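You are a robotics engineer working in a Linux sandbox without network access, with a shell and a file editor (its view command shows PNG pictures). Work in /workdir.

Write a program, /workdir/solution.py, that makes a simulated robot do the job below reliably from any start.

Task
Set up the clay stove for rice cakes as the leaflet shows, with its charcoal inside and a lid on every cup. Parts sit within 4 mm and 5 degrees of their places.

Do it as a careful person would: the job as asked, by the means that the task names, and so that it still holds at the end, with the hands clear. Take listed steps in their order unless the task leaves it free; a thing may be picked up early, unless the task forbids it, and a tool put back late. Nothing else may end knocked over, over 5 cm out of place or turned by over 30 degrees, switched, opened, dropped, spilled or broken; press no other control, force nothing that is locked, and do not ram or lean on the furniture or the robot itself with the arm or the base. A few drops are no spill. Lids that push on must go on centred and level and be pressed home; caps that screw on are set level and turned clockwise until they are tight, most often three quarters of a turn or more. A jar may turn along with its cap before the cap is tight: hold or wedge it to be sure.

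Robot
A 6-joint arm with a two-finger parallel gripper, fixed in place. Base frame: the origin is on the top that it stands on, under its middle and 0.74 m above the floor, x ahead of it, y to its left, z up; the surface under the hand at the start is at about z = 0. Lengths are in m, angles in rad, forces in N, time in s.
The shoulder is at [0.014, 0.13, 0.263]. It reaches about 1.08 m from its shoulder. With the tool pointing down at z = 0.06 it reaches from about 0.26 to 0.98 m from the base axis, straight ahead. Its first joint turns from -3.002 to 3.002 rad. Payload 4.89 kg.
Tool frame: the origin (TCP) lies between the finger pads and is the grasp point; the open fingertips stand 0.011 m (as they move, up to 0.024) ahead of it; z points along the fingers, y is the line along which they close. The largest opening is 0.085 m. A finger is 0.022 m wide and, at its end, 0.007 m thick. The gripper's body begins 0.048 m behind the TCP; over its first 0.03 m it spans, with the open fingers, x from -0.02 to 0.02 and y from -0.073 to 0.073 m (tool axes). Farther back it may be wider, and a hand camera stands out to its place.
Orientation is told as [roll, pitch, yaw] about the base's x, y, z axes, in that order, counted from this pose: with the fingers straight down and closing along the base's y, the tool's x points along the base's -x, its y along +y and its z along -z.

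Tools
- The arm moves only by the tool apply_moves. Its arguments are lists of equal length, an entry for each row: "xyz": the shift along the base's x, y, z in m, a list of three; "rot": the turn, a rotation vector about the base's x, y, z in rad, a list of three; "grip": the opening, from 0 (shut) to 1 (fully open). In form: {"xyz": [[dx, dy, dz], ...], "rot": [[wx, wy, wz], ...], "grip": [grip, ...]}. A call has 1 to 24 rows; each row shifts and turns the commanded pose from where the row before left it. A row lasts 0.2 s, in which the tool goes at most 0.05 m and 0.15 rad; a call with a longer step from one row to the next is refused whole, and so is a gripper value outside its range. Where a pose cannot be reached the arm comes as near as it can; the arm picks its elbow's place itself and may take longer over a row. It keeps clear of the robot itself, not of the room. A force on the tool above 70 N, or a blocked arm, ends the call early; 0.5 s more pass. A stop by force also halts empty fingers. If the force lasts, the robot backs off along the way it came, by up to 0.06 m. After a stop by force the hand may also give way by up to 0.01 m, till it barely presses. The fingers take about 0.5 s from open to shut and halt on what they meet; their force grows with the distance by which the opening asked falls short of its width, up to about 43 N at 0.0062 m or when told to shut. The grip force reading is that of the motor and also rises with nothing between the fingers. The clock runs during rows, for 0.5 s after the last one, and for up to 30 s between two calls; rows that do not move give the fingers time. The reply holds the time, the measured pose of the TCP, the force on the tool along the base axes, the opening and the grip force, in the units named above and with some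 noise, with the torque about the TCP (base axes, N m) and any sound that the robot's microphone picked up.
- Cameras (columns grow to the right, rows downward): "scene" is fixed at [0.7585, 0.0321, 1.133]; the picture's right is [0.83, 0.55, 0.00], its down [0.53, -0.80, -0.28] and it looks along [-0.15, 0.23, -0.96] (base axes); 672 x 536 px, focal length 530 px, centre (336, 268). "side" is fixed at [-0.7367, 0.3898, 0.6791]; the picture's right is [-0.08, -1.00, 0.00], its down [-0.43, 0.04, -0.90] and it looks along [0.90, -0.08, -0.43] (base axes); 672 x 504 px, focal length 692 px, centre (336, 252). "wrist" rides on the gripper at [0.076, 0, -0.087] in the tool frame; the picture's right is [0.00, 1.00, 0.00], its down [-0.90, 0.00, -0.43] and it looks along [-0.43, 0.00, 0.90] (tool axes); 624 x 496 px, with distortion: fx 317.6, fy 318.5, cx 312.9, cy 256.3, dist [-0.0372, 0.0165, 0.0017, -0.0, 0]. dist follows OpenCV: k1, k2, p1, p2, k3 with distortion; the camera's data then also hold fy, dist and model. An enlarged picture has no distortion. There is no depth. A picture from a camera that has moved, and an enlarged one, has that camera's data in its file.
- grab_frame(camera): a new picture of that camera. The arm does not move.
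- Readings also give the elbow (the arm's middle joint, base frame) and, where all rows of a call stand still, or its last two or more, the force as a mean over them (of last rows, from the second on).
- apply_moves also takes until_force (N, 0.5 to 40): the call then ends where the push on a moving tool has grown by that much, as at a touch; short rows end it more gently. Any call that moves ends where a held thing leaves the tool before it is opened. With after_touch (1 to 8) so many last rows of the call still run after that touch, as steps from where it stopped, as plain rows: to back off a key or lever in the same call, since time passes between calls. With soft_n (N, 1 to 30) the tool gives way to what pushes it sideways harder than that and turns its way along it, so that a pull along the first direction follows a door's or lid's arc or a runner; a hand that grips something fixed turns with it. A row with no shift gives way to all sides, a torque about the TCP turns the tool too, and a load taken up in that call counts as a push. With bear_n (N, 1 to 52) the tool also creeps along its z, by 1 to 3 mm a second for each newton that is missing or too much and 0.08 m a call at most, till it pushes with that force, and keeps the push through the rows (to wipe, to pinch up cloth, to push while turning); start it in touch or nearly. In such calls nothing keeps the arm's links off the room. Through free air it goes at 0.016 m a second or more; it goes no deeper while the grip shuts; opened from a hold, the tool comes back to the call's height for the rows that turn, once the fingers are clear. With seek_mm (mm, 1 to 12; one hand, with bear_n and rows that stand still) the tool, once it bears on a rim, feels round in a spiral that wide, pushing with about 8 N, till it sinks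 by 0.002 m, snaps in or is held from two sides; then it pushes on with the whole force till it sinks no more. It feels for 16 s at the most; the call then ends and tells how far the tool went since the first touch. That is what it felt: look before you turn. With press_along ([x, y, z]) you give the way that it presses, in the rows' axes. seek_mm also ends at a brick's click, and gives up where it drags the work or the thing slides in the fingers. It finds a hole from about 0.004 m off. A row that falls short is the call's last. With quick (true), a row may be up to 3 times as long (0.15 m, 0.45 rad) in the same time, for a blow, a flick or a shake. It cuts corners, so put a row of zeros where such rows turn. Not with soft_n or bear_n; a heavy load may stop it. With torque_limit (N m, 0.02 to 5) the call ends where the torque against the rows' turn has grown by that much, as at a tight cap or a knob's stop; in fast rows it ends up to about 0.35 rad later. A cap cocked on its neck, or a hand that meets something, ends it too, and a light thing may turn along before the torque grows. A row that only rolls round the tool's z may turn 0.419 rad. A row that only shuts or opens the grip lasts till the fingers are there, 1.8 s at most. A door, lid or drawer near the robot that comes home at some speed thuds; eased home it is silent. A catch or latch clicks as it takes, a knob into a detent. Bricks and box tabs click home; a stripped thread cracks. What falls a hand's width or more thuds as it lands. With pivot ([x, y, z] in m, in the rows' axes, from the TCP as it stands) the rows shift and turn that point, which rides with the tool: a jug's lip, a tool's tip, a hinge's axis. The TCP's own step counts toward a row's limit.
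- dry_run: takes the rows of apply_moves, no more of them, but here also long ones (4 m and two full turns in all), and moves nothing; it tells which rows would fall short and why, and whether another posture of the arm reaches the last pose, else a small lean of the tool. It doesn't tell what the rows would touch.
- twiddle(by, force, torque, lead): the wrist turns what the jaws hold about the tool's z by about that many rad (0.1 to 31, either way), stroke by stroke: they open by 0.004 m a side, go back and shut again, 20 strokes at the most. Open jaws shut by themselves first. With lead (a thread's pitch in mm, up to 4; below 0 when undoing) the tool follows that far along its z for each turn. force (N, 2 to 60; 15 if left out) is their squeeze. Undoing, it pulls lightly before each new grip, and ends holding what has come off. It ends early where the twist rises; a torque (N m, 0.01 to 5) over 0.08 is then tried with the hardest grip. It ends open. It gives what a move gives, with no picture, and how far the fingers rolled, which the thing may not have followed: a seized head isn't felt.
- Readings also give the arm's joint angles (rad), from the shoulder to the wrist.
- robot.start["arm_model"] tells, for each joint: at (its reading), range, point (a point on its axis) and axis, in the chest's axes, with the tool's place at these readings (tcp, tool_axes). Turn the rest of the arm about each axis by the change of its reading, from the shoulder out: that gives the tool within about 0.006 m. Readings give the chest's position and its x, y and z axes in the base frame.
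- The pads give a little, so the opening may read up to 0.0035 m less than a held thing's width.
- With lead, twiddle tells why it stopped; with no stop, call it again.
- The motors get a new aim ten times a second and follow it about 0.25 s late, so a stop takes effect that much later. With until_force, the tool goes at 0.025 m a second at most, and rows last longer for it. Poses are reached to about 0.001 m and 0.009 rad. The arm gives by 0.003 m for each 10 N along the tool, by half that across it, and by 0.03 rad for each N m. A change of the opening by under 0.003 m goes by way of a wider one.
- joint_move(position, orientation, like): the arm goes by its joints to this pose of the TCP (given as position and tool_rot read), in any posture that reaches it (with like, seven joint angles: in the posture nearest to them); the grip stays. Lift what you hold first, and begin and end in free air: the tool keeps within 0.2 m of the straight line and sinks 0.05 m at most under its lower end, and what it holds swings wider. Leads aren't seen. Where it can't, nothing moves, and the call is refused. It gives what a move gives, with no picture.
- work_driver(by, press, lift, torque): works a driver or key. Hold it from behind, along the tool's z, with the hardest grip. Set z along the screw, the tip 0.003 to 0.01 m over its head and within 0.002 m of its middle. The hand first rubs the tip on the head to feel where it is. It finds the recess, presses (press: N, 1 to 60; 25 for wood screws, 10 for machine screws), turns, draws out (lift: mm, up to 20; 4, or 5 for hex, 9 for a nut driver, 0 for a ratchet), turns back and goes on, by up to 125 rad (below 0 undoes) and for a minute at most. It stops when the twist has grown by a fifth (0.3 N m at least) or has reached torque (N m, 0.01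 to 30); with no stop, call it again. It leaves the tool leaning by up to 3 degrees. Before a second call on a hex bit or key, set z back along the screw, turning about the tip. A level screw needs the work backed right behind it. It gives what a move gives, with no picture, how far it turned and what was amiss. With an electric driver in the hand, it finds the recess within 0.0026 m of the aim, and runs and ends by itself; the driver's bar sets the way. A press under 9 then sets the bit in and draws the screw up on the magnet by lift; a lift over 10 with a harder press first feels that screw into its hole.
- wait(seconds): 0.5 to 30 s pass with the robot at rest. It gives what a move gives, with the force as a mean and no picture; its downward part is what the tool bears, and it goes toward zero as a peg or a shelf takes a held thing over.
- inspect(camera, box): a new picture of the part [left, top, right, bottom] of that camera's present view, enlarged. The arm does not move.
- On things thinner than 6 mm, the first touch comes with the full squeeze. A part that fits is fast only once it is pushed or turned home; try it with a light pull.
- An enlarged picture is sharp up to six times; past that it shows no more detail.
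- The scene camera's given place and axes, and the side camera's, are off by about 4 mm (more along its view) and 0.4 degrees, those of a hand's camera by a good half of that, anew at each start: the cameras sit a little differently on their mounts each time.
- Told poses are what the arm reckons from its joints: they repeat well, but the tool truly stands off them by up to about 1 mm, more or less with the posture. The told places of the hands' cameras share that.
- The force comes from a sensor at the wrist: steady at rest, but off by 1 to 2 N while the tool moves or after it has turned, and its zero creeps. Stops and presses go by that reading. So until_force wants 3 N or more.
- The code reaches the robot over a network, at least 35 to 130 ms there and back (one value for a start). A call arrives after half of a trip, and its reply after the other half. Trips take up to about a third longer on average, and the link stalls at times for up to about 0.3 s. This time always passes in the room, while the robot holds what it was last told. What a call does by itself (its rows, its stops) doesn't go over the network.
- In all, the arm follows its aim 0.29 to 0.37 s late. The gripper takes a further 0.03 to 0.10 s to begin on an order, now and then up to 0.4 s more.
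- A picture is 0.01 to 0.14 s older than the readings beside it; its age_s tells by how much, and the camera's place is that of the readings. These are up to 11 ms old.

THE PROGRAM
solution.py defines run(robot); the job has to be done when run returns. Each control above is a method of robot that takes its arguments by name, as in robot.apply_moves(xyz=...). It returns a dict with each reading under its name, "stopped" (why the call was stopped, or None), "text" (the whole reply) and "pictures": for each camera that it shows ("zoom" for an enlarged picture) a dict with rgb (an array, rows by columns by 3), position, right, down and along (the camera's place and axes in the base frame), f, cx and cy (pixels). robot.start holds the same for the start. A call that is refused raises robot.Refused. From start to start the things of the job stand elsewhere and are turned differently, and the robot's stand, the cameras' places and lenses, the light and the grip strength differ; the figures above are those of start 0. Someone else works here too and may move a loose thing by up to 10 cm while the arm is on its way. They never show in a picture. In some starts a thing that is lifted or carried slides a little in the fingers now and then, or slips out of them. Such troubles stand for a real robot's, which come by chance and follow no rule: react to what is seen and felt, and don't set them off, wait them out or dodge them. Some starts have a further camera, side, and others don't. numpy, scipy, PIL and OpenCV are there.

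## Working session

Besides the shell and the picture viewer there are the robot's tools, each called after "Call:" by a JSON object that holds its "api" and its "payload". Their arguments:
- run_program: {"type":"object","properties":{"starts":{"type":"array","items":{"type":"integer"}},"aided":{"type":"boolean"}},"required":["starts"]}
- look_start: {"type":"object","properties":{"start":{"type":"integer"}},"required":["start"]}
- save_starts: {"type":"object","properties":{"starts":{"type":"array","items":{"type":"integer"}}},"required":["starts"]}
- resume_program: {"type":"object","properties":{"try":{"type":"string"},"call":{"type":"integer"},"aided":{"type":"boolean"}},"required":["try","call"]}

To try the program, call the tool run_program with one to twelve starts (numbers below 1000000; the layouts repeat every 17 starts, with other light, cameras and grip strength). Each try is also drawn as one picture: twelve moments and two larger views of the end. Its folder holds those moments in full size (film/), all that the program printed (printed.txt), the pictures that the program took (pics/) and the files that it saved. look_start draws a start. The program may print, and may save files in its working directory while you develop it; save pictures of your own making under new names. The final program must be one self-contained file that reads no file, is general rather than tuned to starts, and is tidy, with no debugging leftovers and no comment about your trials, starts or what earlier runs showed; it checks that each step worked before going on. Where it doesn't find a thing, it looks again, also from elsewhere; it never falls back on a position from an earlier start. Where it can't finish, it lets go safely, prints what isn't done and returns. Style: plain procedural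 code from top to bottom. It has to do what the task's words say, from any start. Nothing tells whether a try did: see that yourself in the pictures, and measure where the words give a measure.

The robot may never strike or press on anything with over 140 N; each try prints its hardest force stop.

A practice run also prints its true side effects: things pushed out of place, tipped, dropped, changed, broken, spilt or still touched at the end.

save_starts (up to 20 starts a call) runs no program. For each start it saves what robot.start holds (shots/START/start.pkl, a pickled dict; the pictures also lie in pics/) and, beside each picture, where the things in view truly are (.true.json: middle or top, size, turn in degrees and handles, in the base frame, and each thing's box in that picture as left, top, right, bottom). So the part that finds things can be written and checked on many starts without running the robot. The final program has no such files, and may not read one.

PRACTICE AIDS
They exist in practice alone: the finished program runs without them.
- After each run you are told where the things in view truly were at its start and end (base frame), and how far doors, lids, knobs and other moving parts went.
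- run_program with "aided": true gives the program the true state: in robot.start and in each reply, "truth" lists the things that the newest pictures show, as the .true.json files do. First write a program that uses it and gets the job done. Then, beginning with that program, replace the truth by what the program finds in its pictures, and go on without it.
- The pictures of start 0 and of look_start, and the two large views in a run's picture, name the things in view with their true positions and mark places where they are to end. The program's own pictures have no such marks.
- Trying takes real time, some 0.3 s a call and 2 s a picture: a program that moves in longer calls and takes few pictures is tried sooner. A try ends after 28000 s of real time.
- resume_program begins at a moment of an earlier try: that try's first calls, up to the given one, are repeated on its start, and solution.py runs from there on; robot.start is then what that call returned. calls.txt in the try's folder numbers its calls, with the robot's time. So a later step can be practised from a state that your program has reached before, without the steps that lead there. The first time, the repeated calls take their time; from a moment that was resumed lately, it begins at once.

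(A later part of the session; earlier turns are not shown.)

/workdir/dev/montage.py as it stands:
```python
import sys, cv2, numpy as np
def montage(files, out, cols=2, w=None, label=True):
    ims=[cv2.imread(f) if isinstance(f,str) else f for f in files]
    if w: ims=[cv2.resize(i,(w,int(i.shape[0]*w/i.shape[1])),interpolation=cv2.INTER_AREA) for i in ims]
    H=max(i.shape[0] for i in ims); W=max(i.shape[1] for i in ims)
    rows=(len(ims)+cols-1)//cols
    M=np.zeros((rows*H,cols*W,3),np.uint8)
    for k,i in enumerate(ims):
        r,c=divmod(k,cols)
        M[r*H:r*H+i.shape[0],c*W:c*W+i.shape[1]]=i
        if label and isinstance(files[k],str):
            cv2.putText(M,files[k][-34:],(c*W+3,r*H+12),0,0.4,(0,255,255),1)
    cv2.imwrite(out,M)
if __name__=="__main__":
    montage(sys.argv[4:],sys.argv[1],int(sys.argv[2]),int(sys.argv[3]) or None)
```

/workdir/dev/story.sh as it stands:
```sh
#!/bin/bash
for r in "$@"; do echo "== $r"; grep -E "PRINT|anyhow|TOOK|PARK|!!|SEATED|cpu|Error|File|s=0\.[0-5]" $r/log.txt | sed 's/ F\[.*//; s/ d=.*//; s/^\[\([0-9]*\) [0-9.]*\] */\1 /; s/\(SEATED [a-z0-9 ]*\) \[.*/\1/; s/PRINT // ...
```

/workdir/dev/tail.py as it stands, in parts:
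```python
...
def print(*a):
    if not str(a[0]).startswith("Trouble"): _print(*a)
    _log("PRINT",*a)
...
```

Call:
{"api": "run_program", "payload": {"starts": [3,8,12,2], "aided": true}}

```text
start 3: the program ran to its end; ended at 1878 s after 830 calls; force stops 0; side effects: none; picture: runs/014_start3/film.png
truly, at the start (base frame, m): clay stove middle [0.524, 0.349, 0.07], turned 0.0 degrees; fire grate middle [0.126, 0.225, 0.012], turned -33.0 degrees; charcoal briquette middle [0.329, 0.158, 0.023], turned -36.0 degrees; cup plate middle [0.235, 0.38, 0.006], turned 11.0 degrees; clay cup middle [0.709, 0.173, 0.012], turned -8.0 degrees; clay lid middle [0.708, 0.377, 0.016], turned -3.0 degrees; clay cup middle [0.805, 0.18, 0.012], turned 50.0 degrees; clay lid middle [0.81, 0.375, 0.016], turned 25.0 degrees; clay cup middle [0.951, 0.193, 0.012], turned 60.0 degrees; clay lid middle [0.9, 0.375, 0.016], turned 50.0 degrees; clay cup middle [0.697, 0.268, 0.012], turned 117.0 degrees; clay lid middle [0.699, 0.468, 0.016], turned 75.0 degrees; clay cup middle [0.802, 0.282, 0.012], turned 161.0 degrees; clay lid middle [0.81, 0.49, 0.016], turned 95.0 degrees; clay cup middle [0.923, 0.285, 0.012], turned -171.0 degrees; clay lid middle [0.921, 0.491, 0.016], turned 146.0 degrees
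truly, at the end (base frame, m): clay stove middle [0.524, 0.349, 0.07], turned 0.0 degrees; fire grate middle [0.524, 0.364, 0.062], turned -60.0 degrees; charcoal briquette middle [0.525, 0.363, 0.083], turned -26.0 degrees; cup plate middle [0.235, 0.38, 0.006], turned 11.0 degrees; clay cup middle [0.709, 0.173, 0.012], turned -8.0 degrees; clay lid middle [0.708, 0.377, 0.016], turned -3.0 degrees; clay cup middle [0.805, 0.18, 0.012], turned 50.0 degrees; clay lid middle [0.81, 0.375, 0.016], turned 25.0 degrees; clay cup middle [0.951, 0.193, 0.012], turned 60.0 degrees; clay lid middle [0.9, 0.375, 0.016], turned 50.0 degrees; clay cup middle [0.697, 0.268, 0.012], turned 117.0 degrees; clay lid middle [0.699, 0.468, 0.016], turned 75.0 degrees; clay cup middle [0.802, 0.282, 0.012], turned 161.0 degrees; clay lid middle [0.81, 0.49, 0.016], turned 95.0 degrees; clay cup middle [0.923, 0.285, 0.012], turned -171.0 degrees; clay lid middle [0.921, 0.491, 0.016], turned 146.0 degrees
Stopping: the door does not get into its place.
Not in place: the door, the cup plate, cup 1, cup 2, cup 3, lid 1, lid 2.

start 8: the program ran to its end; ended at 335 s after 175 calls; force stops 0; side effects: none; picture: runs/014_start8/film.png
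truly, at the start (base frame, m): clay stove middle [0.52, 0.334, 0.07], turned 2.0 degrees; fire grate middle [0.099, 0.274, 0.012], turned -36.0 degrees; charcoal briquette middle [0.355, 0.201, 0.023], turned -11.0 degrees; cup plate middle [0.265, 0.361, 0.006], turned 2.0 degrees; clay cup middle [0.659, 0.143, 0.012], turned -2.0 degrees; clay lid middle [0.717, 0.374, 0.016], turned 2.0 degrees; clay cup middle [0.743, 0.093, 0.012], turned 26.0 degrees; clay lid middle [0.81, 0.375, 0.016], turned 25.0 degrees; clay cup middle [0.926, 0.169, 0.012], turned 72.0 degrees; clay lid middle [0.9, 0.375, 0.016], turned 50.0 degrees; clay cup middle [0.712, 0.27, 0.012], turned 126.0 degrees; clay lid middle [0.723, 0.467, 0.016], turned 71.0 degrees; clay cup middle [0.808, 0.225, 0.012], turned -180.0 degrees; clay lid middle [0.81, 0.465, 0.016], turned 100.0 degrees; clay cup middle [0.926, 0.273, 0.012], turned -143.0 degrees; clay lid middle [0.901, 0.554, 0.016], turned 140.0 degrees
truly, at the end (base frame, m): clay stove middle [0.52, 0.334, 0.07], turned 2.0 degrees; fire grate middle [0.52, 0.35, 0.062], turned -28.0 degrees; charcoal briquette middle [0.572, 0.351, 0.089], turned -46.0 degrees; cup plate middle [0.265, 0.361, 0.006], turned 2.0 degrees; clay cup middle [0.659, 0.143, 0.012], turned -2.0 degrees; clay lid middle [0.717, 0.374, 0.016], turned 2.0 degrees; clay cup middle [0.743, 0.093, 0.012], turned 26.0 degrees; clay lid middle [0.81, 0.375, 0.016], turned 25.0 degrees; clay cup middle [0.926, 0.169, 0.012], turned 72.0 degrees; clay lid middle [0.9, 0.375, 0.016], turned 50.0 degrees; clay cup middle [0.712, 0.27, 0.012], turned 126.0 degrees; clay lid middle [0.723, 0.467, 0.016], turned 71.0 degrees; clay cup middle [0.808, 0.225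, 0.012], turned -180.0 degrees; clay lid middle [0.81, 0.465, 0.016], turned 100.0 degrees; clay cup middle [0.926, 0.273, 0.012], turned -143.0 degrees; clay lid middle [0.901, 0.554, 0.016], turned 140.0 degrees
Stopping: the charcoal does not get into its place.
Not in place: the charcoal, the door, the cup plate, cup 1, cup 2, cup 3, lid 1, lid 2.

start 12: the program ran to its end; ended at 406 s after 264 calls; force stops 0; side effects: none; picture: runs/014_start12/film.png
truly, at the start (base frame, m): clay stove middle [0.541, 0.279, 0.07], turned 1.0 degrees; fire grate middle [0.108, 0.282, 0.012], turned -17.0 degrees; charcoal briquette middle [0.235, 0.187, 0.023], turned -19.0 degrees; cup plate middle [0.268, 0.368, 0.006], turned -10.0 degrees; clay cup middle [0.71, 0.113, 0.012], turned -6.0 degrees; clay lid middle [0.719, 0.38, 0.016], turned -1.0 degrees; clay cup middle [0.814, 0.196, 0.012], turned 19.0 degrees; clay lid middle [0.81, 0.375, 0.016], turned 25.0 degrees; clay cup middle [0.909, 0.102, 0.012], turned 55.0 degrees; clay lid middle [0.9, 0.375, 0.016], turned 50.0 degrees; clay cup middle [0.711, 0.234, 0.012], turned 99.0 degrees; clay lid middle [0.669, 0.47, 0.016], turned 74.0 degrees; clay cup middle [0.812, 0.283, 0.012], turned 164.0 degrees; clay lid middle [0.793, 0.471, 0.016], turned 79.0 degrees; clay cup middle [0.909, 0.247, 0.012], turned -141.0 degrees; clay lid middle [0.897, 0.473, 0.016], turned 113.0 degrees
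truly, at the end (base frame, m): clay stove middle [0.478, 0.207, 0.07], turned 2.0 degrees; fire grate middle [0.478, 0.223, 0.062], turned -28.0 degrees; charcoal briquette middle [0.478, 0.224, 0.083], turned -19.0 degrees; cup plate middle [0.268, 0.368, 0.006], turned -10.0 degrees; clay cup middle [0.71, 0.113, 0.012], turned -6.0 degrees; clay lid middle [0.719, 0.38, 0.016], turned -1.0 degrees; clay cup middle [0.814, 0.196, 0.012], turned 19.0 degrees; clay lid middle [0.81, 0.375, 0.016], turned 25.0 degrees; clay cup middle [0.909, 0.102, 0.012], turned 55.0 degrees; clay lid middle [0.9, 0.375, 0.016], turned 50.0 degrees; clay cup middle [0.711, 0.234, 0.012], turned 99.0 degrees; clay lid middle [0.669, 0.47, 0.016], turned 74.0 degrees; clay cup middle [0.812, 0.283, 0.012], turned 164.0 degrees; clay lid middle [0.793, 0.471, 0.016], turned 79.0 degrees; clay cup middle [0.909, 0.247, 0.012], turned -141.0 degrees; clay lid middle [0.897, 0.473, 0.016], turned 113.0 degrees
Stopping: the door does not get into its place.
Not in place: the door, the cup plate, cup 1, cup 2, cup 3, lid 1, lid 2.

start 2: the program ran to its end; ended at 1412 s after 795 calls; force stops 0; side effects: none; picture: runs/014_start2/film.png
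truly, at the start (base frame, m): clay stove middle [0.542, 0.261, 0.07], turned -3.0 degrees; fire grate middle [0.129, 0.207, 0.012], turned -4.0 degrees; charcoal briquette middle [0.267, 0.204, 0.023], turned 1.0 degrees; cup plate middle [0.263, 0.365, 0.006], turned 2.0 degrees; clay cup middle [0.72, 0.195, 0.012], turned 0.0 degrees; clay lid middle [0.724, 0.373, 0.016], turned 2.0 degrees; clay cup middle [0.807, 0.09, 0.012], turned 41.0 degrees; clay lid middle [0.81, 0.375, 0.016], turned 25.0 degrees; clay cup middle [0.941, 0.19, 0.012], turned 56.0 degrees; clay lid middle [0.9, 0.375, 0.016], turned 50.0 degrees; clay cup middle [0.72, 0.285, 0.012], turned 120.0 degrees; clay lid middle [0.705, 0.465, 0.016], turned 68.0 degrees; clay cup middle [0.81, 0.285, 0.012], turned 160.0 degrees; clay lid middle [0.798, 0.468, 0.016], turned 81.0 degrees; clay cup middle [0.797, 0.189, 0.012], turned -173.0 degrees; clay lid middle [0.838, 0.555, 0.016], turned 96.0 degrees
truly, at the end (base frame, m): clay stove middle [0.542, 0.261, 0.07], turned -3.0 degrees; fire grate middle [0.543, 0.277, 0.062], turned -4.0 degrees; charcoal briquette middle [0.544, 0.277, 0.083], turned -52.0 degrees; cup plate middle [0.544, 0.275, 0.131], turned -3.0 degrees; clay cup middle [0.247, 0.413, 0.012], turned 177.0 degrees; clay lid middle [0.306, 0.337, 0.016], turned 15.0 degrees; clay cup middle [0.611, 0.248, 0.134], turned 41.0 degrees; clay lid middle [0.81, 0.375, 0.016], turned 25.0 degrees; clay cup middle [0.941, 0.19, 0.012], turned 56.0 degrees; clay lid middle [0.9, 0.375, 0.016], turned 50.0 degrees; clay cup middle [0.539, 0.202, 0.134], turned 130.0 degrees; clay lid middle [0.705, 0.465, 0.016], turned 68.0 degrees; clay cup middle [0.81, 0.285, 0.012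], turned 160.0 degrees; clay lid middle [0.798, 0.468, 0.016], turned 81.0 degrees; clay cup middle [0.797, 0.189, 0.012], turned -173.0 degrees; clay lid middle [0.838, 0.555, 0.016], turned 96.0 degrees
Stopping: cup 1 does not get into its place.
Not in place: cup 1, lid 1, lid 2.
```

```bash
cd /workdir; dev/story.sh runs/014_* > /tmp/story.txt; wc /tmp/story.txt; grep -v " SEATED\|TOOK" /tmp/story.txt | head -c 9000
```

```text
 211 1983 9789 /tmp/story.txt
== runs/014_start12
46 fit measure_mouth STOVE_MOUTH s=0.05 [542, 295, 0] yaw -1 tilt 0.0
90 LAID grate [8, 337, -0] yaw -16 tilt 0.1
105 fit anyhow GRATE s=0.99 [9, 338, -0] yaw 133 tilt 0.1
105 Trouble with the grate: laid aside.
158 Trouble with the door: no clear pose of the hand is in reach.
173 Trouble with the door: no clear pose of the hand is in reach.
188 Trouble with the door: no clear pose of the hand is in reach.
203 Trouble with the door: no clear pose of the hand is in reach.
218 Trouble with the door: no clear pose of the hand is in reach.
233 Trouble with the door: no clear pose of the hand is in reach.
248 Trouble with the door: no clear pose of the hand is in reach.
263 Trouble with the door: no clear pose of the hand is in reach.
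263 Stopping: the door does not get into its place.
264 Not in place: the door, the cup plate, cup 1, cup 2, cup 3, lid 1, lid 2.
264 cpu 63
== runs/014_start2
70 LAID grate [634, 274, 158] yaw -5 tilt 19.4
89 fit anyhow GRATE s=0.99 [554, 274, 61] yaw 77 tilt 14.3
89 Trouble with the grate: laid aside.
133 Trouble with the charcoal: the arm fell short.
134 Trouble with the charcoal: the arm fell short.
139 fit measure CHARCOAL s=0.10 [423, 213, 16] yaw -2 tilt 62.3
153 fit anyhow CHARCOAL s=0.91 [441, 198, 21] yaw 143 tilt 90.3
169 PARKED [668, 87, 58] ypr [51, 60, 0]
211 LAID door [416, 181, 10] yaw -160 tilt 57.9
229 fit anyhow DOOR s=0.93 [424, 184, 7] yaw 5 tilt 89.5
229 Trouble with the door: laid aside.
316 LAID cup [618, 149, 4] yaw 103 tilt 18.0
333 fit anyhow CUP s=0.94 [619, 147, 0] yaw -120 tilt 2.0
333 Trouble with cup 1: laid aside.
425 LAID lid [550, 262, 173] yaw 29 tilt 117.1
441 fit anyhow LID s=0.71 [544, 276, 161] yaw -60 tilt 151.3
441 Trouble with lid 1: laid aside.
480 PARKED [331, 287, 62] ypr [117, -49, -0]
485 fit measure LID s=0.44 [313, 338, -3] yaw 116 tilt 0.0
508 fit anyhow LID s=0.82 [307, 334, 30] yaw -19 tilt 174.2
513 fit measure LID s=0.55 [305, 333, 30] yaw -19 tilt 171.5
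523 PARKED [222, 399, 70] ypr [20, -50, -0]
566 Trouble with lid 1: the lid does not go down into its place.
573 PARKED [305, 338, 96] ypr [50, -0, 0]
590 fit check_seat CUP_SEAT s=0.47 [541, 273, 122] yaw -4 tilt 0.7
593 fit check_seat CUP_SEAT s=0.33 [543, 275, 118] yaw -4 tilt 3.0
596 fit check_seat CUP_SEAT s=0.33 [545, 275, 116] yaw -4 tilt 6.8
606 fit measure CUP s=0.48 [541, 273, 122] yaw -4 tilt 0.8
619 fit anyhow CUP s=0.35 [552, 280, 151] yaw -111 tilt 151.7
629 fit anyhow CUP s=0.38 [483, 261, 150] yaw -88 tilt 149.7
639 fit anyhow CUP s=0.33 [509, 336, 147] yaw 11 tilt 163.5
655 fit anyhow CUP s=1.00 [539, 203, 122] yaw -110 tilt 0.7
666 fit anyhow CUP s=0.65 [544, 275, 50] yaw -49 tilt 6.3
666 Trouble with cup 1: no clear pose of the hand is in reach.
689 Trouble with cup 1: no clear pose of the hand is in reach.
710 Trouble with cup 1: no clear pose of the hand is in reach.
731 Trouble with cup 1: no clear pose of the hand is in reach.
752 Trouble with cup 1: no clear pose of the hand is in reach.
773 Trouble with cup 1: no clear pose of the hand is in reach.
794 Stopping: cup 1 does not get into its place.
795 Not in place: cup 1, lid 1, lid 2.
795 cpu 203
== runs/014_start3
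67 LAID grate [548, 374, 108] yaw -32 tilt 0.9
79 fit anyhow GRATE s=0.93 [533, 369, 61] yaw 117 tilt 14.0
79 Trouble with the grate: laid aside.
122 LAID charcoal [503, 403, 91] yaw 0 tilt 59.9
137 fit anyhow CHARCOAL s=0.85 [496, 416, 70] yaw 164 tilt 32.4
137 Trouble with the charcoal: laid aside.
187 LAID door [539, 398, 102] yaw 18 tilt 25.0
204 fit anyhow DOOR s=0.47 [537, 391, 100] yaw -16 tilt 146.5
218 fit anyhow DOOR s=0.34 [783, 502, 6] yaw -111 tilt 101.5
232 fit anyhow DOOR s=0.46 [717, 496, 54] yaw 57 tilt 106.1
248 fit anyhow DOOR s=0.29 [695, 410, -10] yaw 24 tilt 74.3
265 fit anyhow DOOR s=0.49 [524, 392, 103] yaw -40 tilt 125.0
279 fit anyhow DOOR s=0.31 [785, 359, 2] yaw 122 tilt 98.5
289 fit anyhow DOOR s=0.51 [519, 392, 109] yaw 141 tilt 133.6
304 fit anyhow DOOR s=0.42 [522, 341, 55] yaw 47 tilt 149.2
319 fit anyhow DOOR s=0.67 [470, 125, 57] yaw 18 tilt 178.7
336 fit anyhow DOOR s=0.64 [468, 126, 57] yaw -162 tilt 178.0
349 fit anyhow DOOR s=0.34 [889, 402, 5] yaw 27 tilt 100.6
358 fit anyhow DOOR s=0.43 [915, 463, 2] yaw 162 tilt 94.9
372 fit anyhow DOOR s=0.45 [717, 502, 47] yaw 69 tilt 99.1
386 fit anyhow DOOR s=0.64 [479, 130, 54] yaw 14 tilt 169.7
399 fit anyhow DOOR s=0.29 [721, 351, 5] yaw -157 tilt 98.1
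409 fit anyhow DOOR s=0.32 [872, 364, 7] yaw 112 tilt 101.0
422 fit anyhow DOOR s=0.62 [476, 128, 53] yaw -158 tilt 173.0
436 fit anyhow DOOR s=0.30 [821, 348, 4] yaw -161 tilt 96.9
450 fit anyhow DOOR s=0.28 [794, 400, 5] yaw 38 tilt 105.4
461 fit anyhow DOOR s=0.44 [911, 462, 7] yaw 157 tilt 98.4
472 fit anyhow DOOR s=0.36 [822, 464, 1] yaw -159 tilt 95.0
476 Trouble with the door: the door is not to be found.
491 fit measure DOOR s=0.22 [536, 394, 126] yaw 14 tilt 21.3
507 fit anyhow DOOR s=0.44 [538, 391, 100] yaw -17 tilt 146.9
521 fit anyhow DOOR s=0.34 [795, 464, 5] yaw 150 tilt 100.6
535 fit anyhow DOOR s=0.44 [716, 496, 54] yaw 53 tilt 108.1
551 fit anyhow DOOR s=0.29 [719, 351, 5] yaw -160 tilt 98.0
568 fit anyhow DOOR s=0.50 [511, 394, 104] yaw 116 tilt 112.5
582 fit anyhow DOOR s=0.30 [785, 392, 5] yaw 58 tilt 102.9
592 fit anyhow DOOR s=0.49 [519, 392, 110] yaw 141 tilt 133.7
607 fit anyhow DOOR s=0.40 [550, 384, 56] yaw -102 tilt 155.0
622 fit anyhow DOOR s=0.65 [471, 125, 56] yaw 17 tilt 175.6
639 fit anyhow DOOR s=0.63 [469, 126, 47] yaw -161 tilt 172.9
655 fit anyhow DOOR s=0.35 [824, 464, 6] yaw -155 tilt 99.7
666 fit anyhow DOOR s=0.34 [873, 362, 4] yaw 116 tilt 98.8
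675 fit anyhow DOOR s=0.44 [910, 520, -0] yaw 36 tilt 101.2
689 fit anyhow DOOR s=0.47 [713, 504, 43] yaw 51 tilt 107.6
703 fit anyhow DOOR s=0.61 [481, 130, 54] yaw 16 tilt 173.8
716 fit anyhow DOOR s=0.29 [682, 392, 5] yaw -113 tilt 106.3
726 fit anyhow DOOR s=0.35 [874, 389, 6] yaw 67 tilt 103.4
739 fit anyhow DOOR s=0.63 [475, 127, 56] yaw 19 tilt 177.8
739 Trouble with the door: no clear pose of the hand is in reach.
754 Trouble with the door: no clear pose of the hand is in reach.
769 Trouble with the door: no clear pose of the hand is in reach.
784 Trouble with the door: no clear pose of the hand is in reach.
799 Trouble with the door: no clear pose of the hand is in reach.
814 Trouble with the door: no clear pose of the hand is in reach.
829 Trouble with the door: no clear pose of the hand is in reach.
829 Stopping: the door does not get into its place.
830 Not in place: the door, the cup plate, cup 1, cup 2, cup 3, lid 1, lid 2.
830 cpu 499
== runs/014_start8
84 LAID charcoal [565, 350, 73] yaw -29 tilt 0.3
97 fit anyhow CHARCOAL s=0.94 [563, 350, 67] yaw -131 tilt 23.7
97 Trouble with the charcoal: laid aside.
108 Trouble with the charcoal: no clear pose of the hand is in reach.
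119 Trouble with the charcoal: no clear pose of the hand is in reach.
130 Trouble with the charcoal: no clear pose of the hand is in reach.
141 Trouble with the charcoal: no clear pose of the hand is in reach.
152 Trouble with the charcoal: no clear pose of the hand is in reach.
163 Trouble with the charcoal: no clear pose of the hand is in reach.
174 Trouble with the charcoal: no clear pose of the hand is in reach.
174 Stopping: the charcoal does not get into its place.
175 Not in place: the charcoal, the door, the cup plate, cup 1, cup 2, cup 3, lid 1, lid 2.
175 cpu 64
```

```bash
cd /workdir; ls runs/014_start12/film | head -20; head -2 runs/014_start12/log.txt | cut -c1-200; grep -E "measure_top|DOOR" runs/014_start12/log.txt | head -6 | cut -c1-150; python3 dev/montage.py /tmp/m.png 3 600 $(ls runs/014_start12/*measure_DOOR* | head -1) $(ls runs/014_start12/film/* | tail -3 | head -1) $(ls runs/014_start2/*check_seat_CUP* | tail -6 | head -1); python3 dev/montage.py /tmp/m2.png 1 1500 runs/014_start8/f097*anyhow* runs/014_start3/f204*anyhow* runs/014_start2/f619*anyhow* runs/014_start2/f333*anyhow*
```

```text
00_0s.png
01_24s.png
02_50s.png
03_76s.png
04_98s.png
05_116s.png
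06_148s.png
07_182s.png
08_233s.png
09_291s.png
10_342s.png
11_406s.png
[21 24.4] stove [543.0, 296.0, 0.0] yaw -1.0 tilt 0.0 leaflet [553.5, 530.0, 0.0] yaw 0.0 tilt 0.0
[21 24.4] [('grate', 108, 287), ('charcoal', 234, 191), ('door', 360, 152), ('plate', 267, 374), ('cup', 714, 239), ('cup', 813, 287), ('cup', 711, 116), ('cup', 912, 251), ('cup', 816, 200), ('cup', 
[42 76.1]   fit measure_top STOVE_RIM s=0.76 [541.0, 295.0, -0.8] yaw 0.6 tilt 0.0 d=[-2.0, -1.0, -0.8]
[64 102.9]   fit measure_top STOVE_RIM s=0.77 [477.8, 222.7, -0.8] yaw 2.3 tilt 0.0 d=[0.8, 1.7, -0.8]
[113 176.8]   fit measure_top STOVE_RIM s=0.78 [478.0, 222.7, -0.7] yaw 2.3 tilt 0.0 d=[0.2, -0.1, -0.7]
[158 246.2]   fit measure DOOR_IN_HOLDER s=0.88 [357.4, 152.4, 9.0] yaw 24.0 tilt 0.0 d=[-2.6, 0.4, 1.0]
[165 257.6]   fit measure_top STOVE_RIM s=0.76 [477.8, 222.7, -0.7] yaw 2.2 tilt 0.0 d=[-0.1, 0.0, -0.7]
[180 280.1]   fit measure_top STOVE_RIM s=0.77 [477.7, 222.6, -0.7] yaw 2.3 tilt 0.0 d=[-0.2, -0.1, -0.7]
```

View /tmp/m.png

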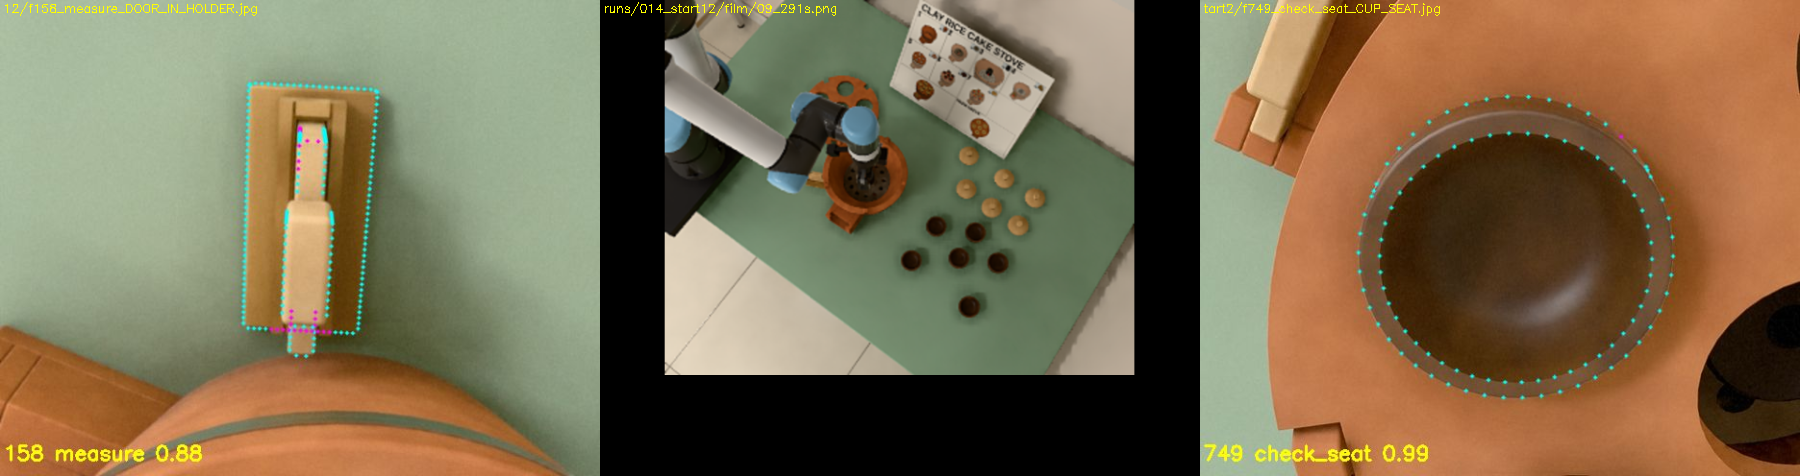

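View /tmp/m2.png

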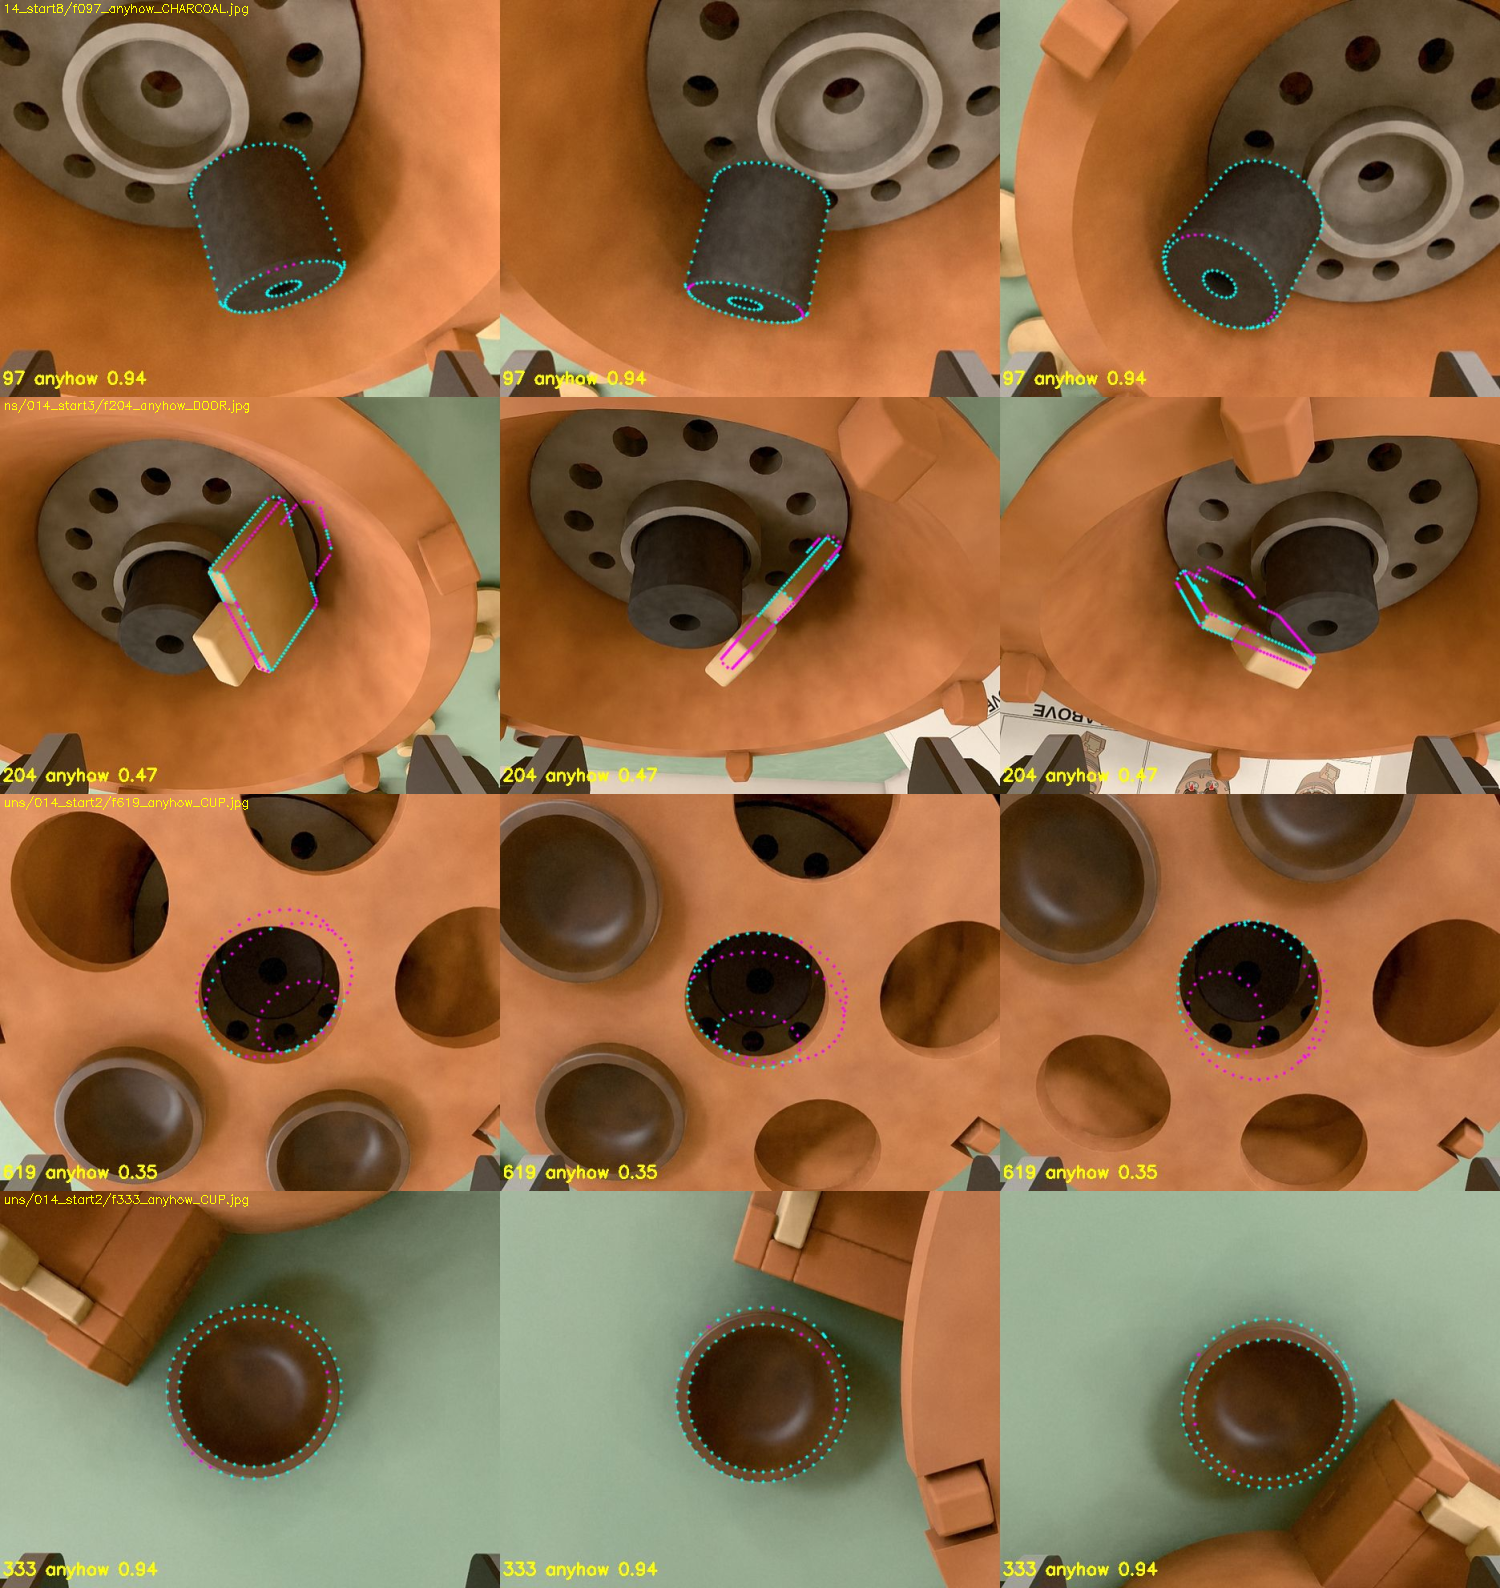

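```bash
cd /workdir; awk -F'[][ ]' '$2>=124 && $2<=140' runs/014_start2/log.txt | cut -c1-220; python3 - <<'E'
import pickle,numpy as np
c=pickle.load(open('/workdir/runs/014_start2/calls.pkl','rb'))
for i in range(127,135):
    n,k,r=c[i]; print(i+1,n,len(k.get('xyz',[])),np.round(np.sum(k.get('xyz',[0]),0),3),r.get('position'),r.get('joint angles'),[l[:200] for l in r['text'].split('\n') if 'short' in l or 'reach' in l])
E
sed -n '/^def choose/,/^def hover/p' dev/src/30_moving.py | head -5
```

```text
[124 216.7]   lower False [272.2, 208.4, 43.1] ypr [39.9, 36.9, -0.2]  F[-0.2, 0.2, 0.1] gap 0.0596 ff 0.1
[125 216.7]   fit measure CHARCOAL s=0.98 [267.1, 204.1, -0.8] yaw 0.0 tilt 0.0 d=[-0.3, -0.0, -0.8]
[126 219.1] TOOK charcoal  [272.5, 208.3, 43.8] ypr [40.0, 37.0, -0.1] F[0.0, -0.1, 0.5] gap 0.0432 ff 29.5
[130 232.0]   lower False [399.6, 183.5, 69.9] ypr [54.9, -26.9, -0.0] load at [420.1, 212.8, 44.7] yaw -7.4 tilt 63.8 F[-0.7, -0.8, -1.9] gap 0.0432 ff 29.9
[131 235.0]   lower True [399.1, 183.2, 44.5] ypr [54.9, -27.0, 0.1] load at [419.6, 212.6, 19.4] yaw -7.4 tilt 63.9 F[0.6, 0.6, 0.9] gap 0.0432 ff 29.7
[133 237.4] PRINT Trouble with the charcoal: the arm fell short.
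[134 238.4] PRINT Trouble with the charcoal: the arm fell short.
[137 245.4]   lower False [397.0, 180.0, 95.7] ypr [55.2, -15.7, 0.4]  F[-0.5, 0.4, -0.4] gap 0.0564 ff 0.1
[139 245.4]   fit measure CHARCOAL s=0.10 [423.6, 213.9, 16.9] yaw -2.0 tilt 62.3 d=[4.0, 1.4, -2.5]
128 apply_moves 24 [ 0.127 -0.025  0.156] [0.3991, 0.1829, 0.1997] [-0.154, -0.272, 0.0, 2.634, 2.583, 1.152, -1.065] []
129 apply_moves 24 [ 0.     0.    -0.116] [0.3994, 0.1834, 0.0849] [-0.15, 0.3, 0.0, 2.749, 3.272, 1.154, -1.061] []
130 apply_moves 3 [ 0.     0.    -0.015] [0.3996, 0.1835, 0.0699] [-0.15, 0.393, 0.0, 2.751, 3.367, 1.154, -1.061] []
131 apply_moves 12 [ 0.     0.    -0.029] [0.3991, 0.1832, 0.0445] [-0.152, 0.55, 0.0, 2.747, 3.519, 1.152, -1.063] []
132 apply_moves 2 [0. 0. 0.] [0.3991, 0.1832, 0.0444] [-0.152, 0.55, 0.0, 2.747, 3.519, 1.152, -1.063] []
133 apply_moves 3 [-0.014 -0.02   0.049] [0.3941, 0.1758, 0.063] [-0.185, 0.429, 0.0, 2.773, 3.41, 1.145, -1.098] ["out of reach, approached as far as the arm can: row 2 (row 2: the arm would meet the robot's body; short by 0.02 m and 0.0 rad)"]
134 apply_moves 3 [-0.01  -0.015  0.036] [0.3941, 0.1758, 0.0629] [-0.183, 0.429, 0.0, 2.773, 3.41, 1.145, -1.098] ["out of reach, approached as far as the arm can: row 1 (row 1: the arm would meet the robot's body; short by 0.01 m and 0.0 rad)"]
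135 dry_run 5 [0.012 0.017 0.04 ] None None ['every row is in reach']
def choose(rig, options, gap, before, but=None):
    """Of (cost, hand) options, the cheapest that keeps clear and is in reach, coming from before(hand)."""
    tubes, rated = obstacles(rig, but), []
    for cost, hand in sorted(options, key=lambda option: option[0]):
        if len(rated) >= 30 and cost > sorted(r[0] for r in rated)[29]:
```

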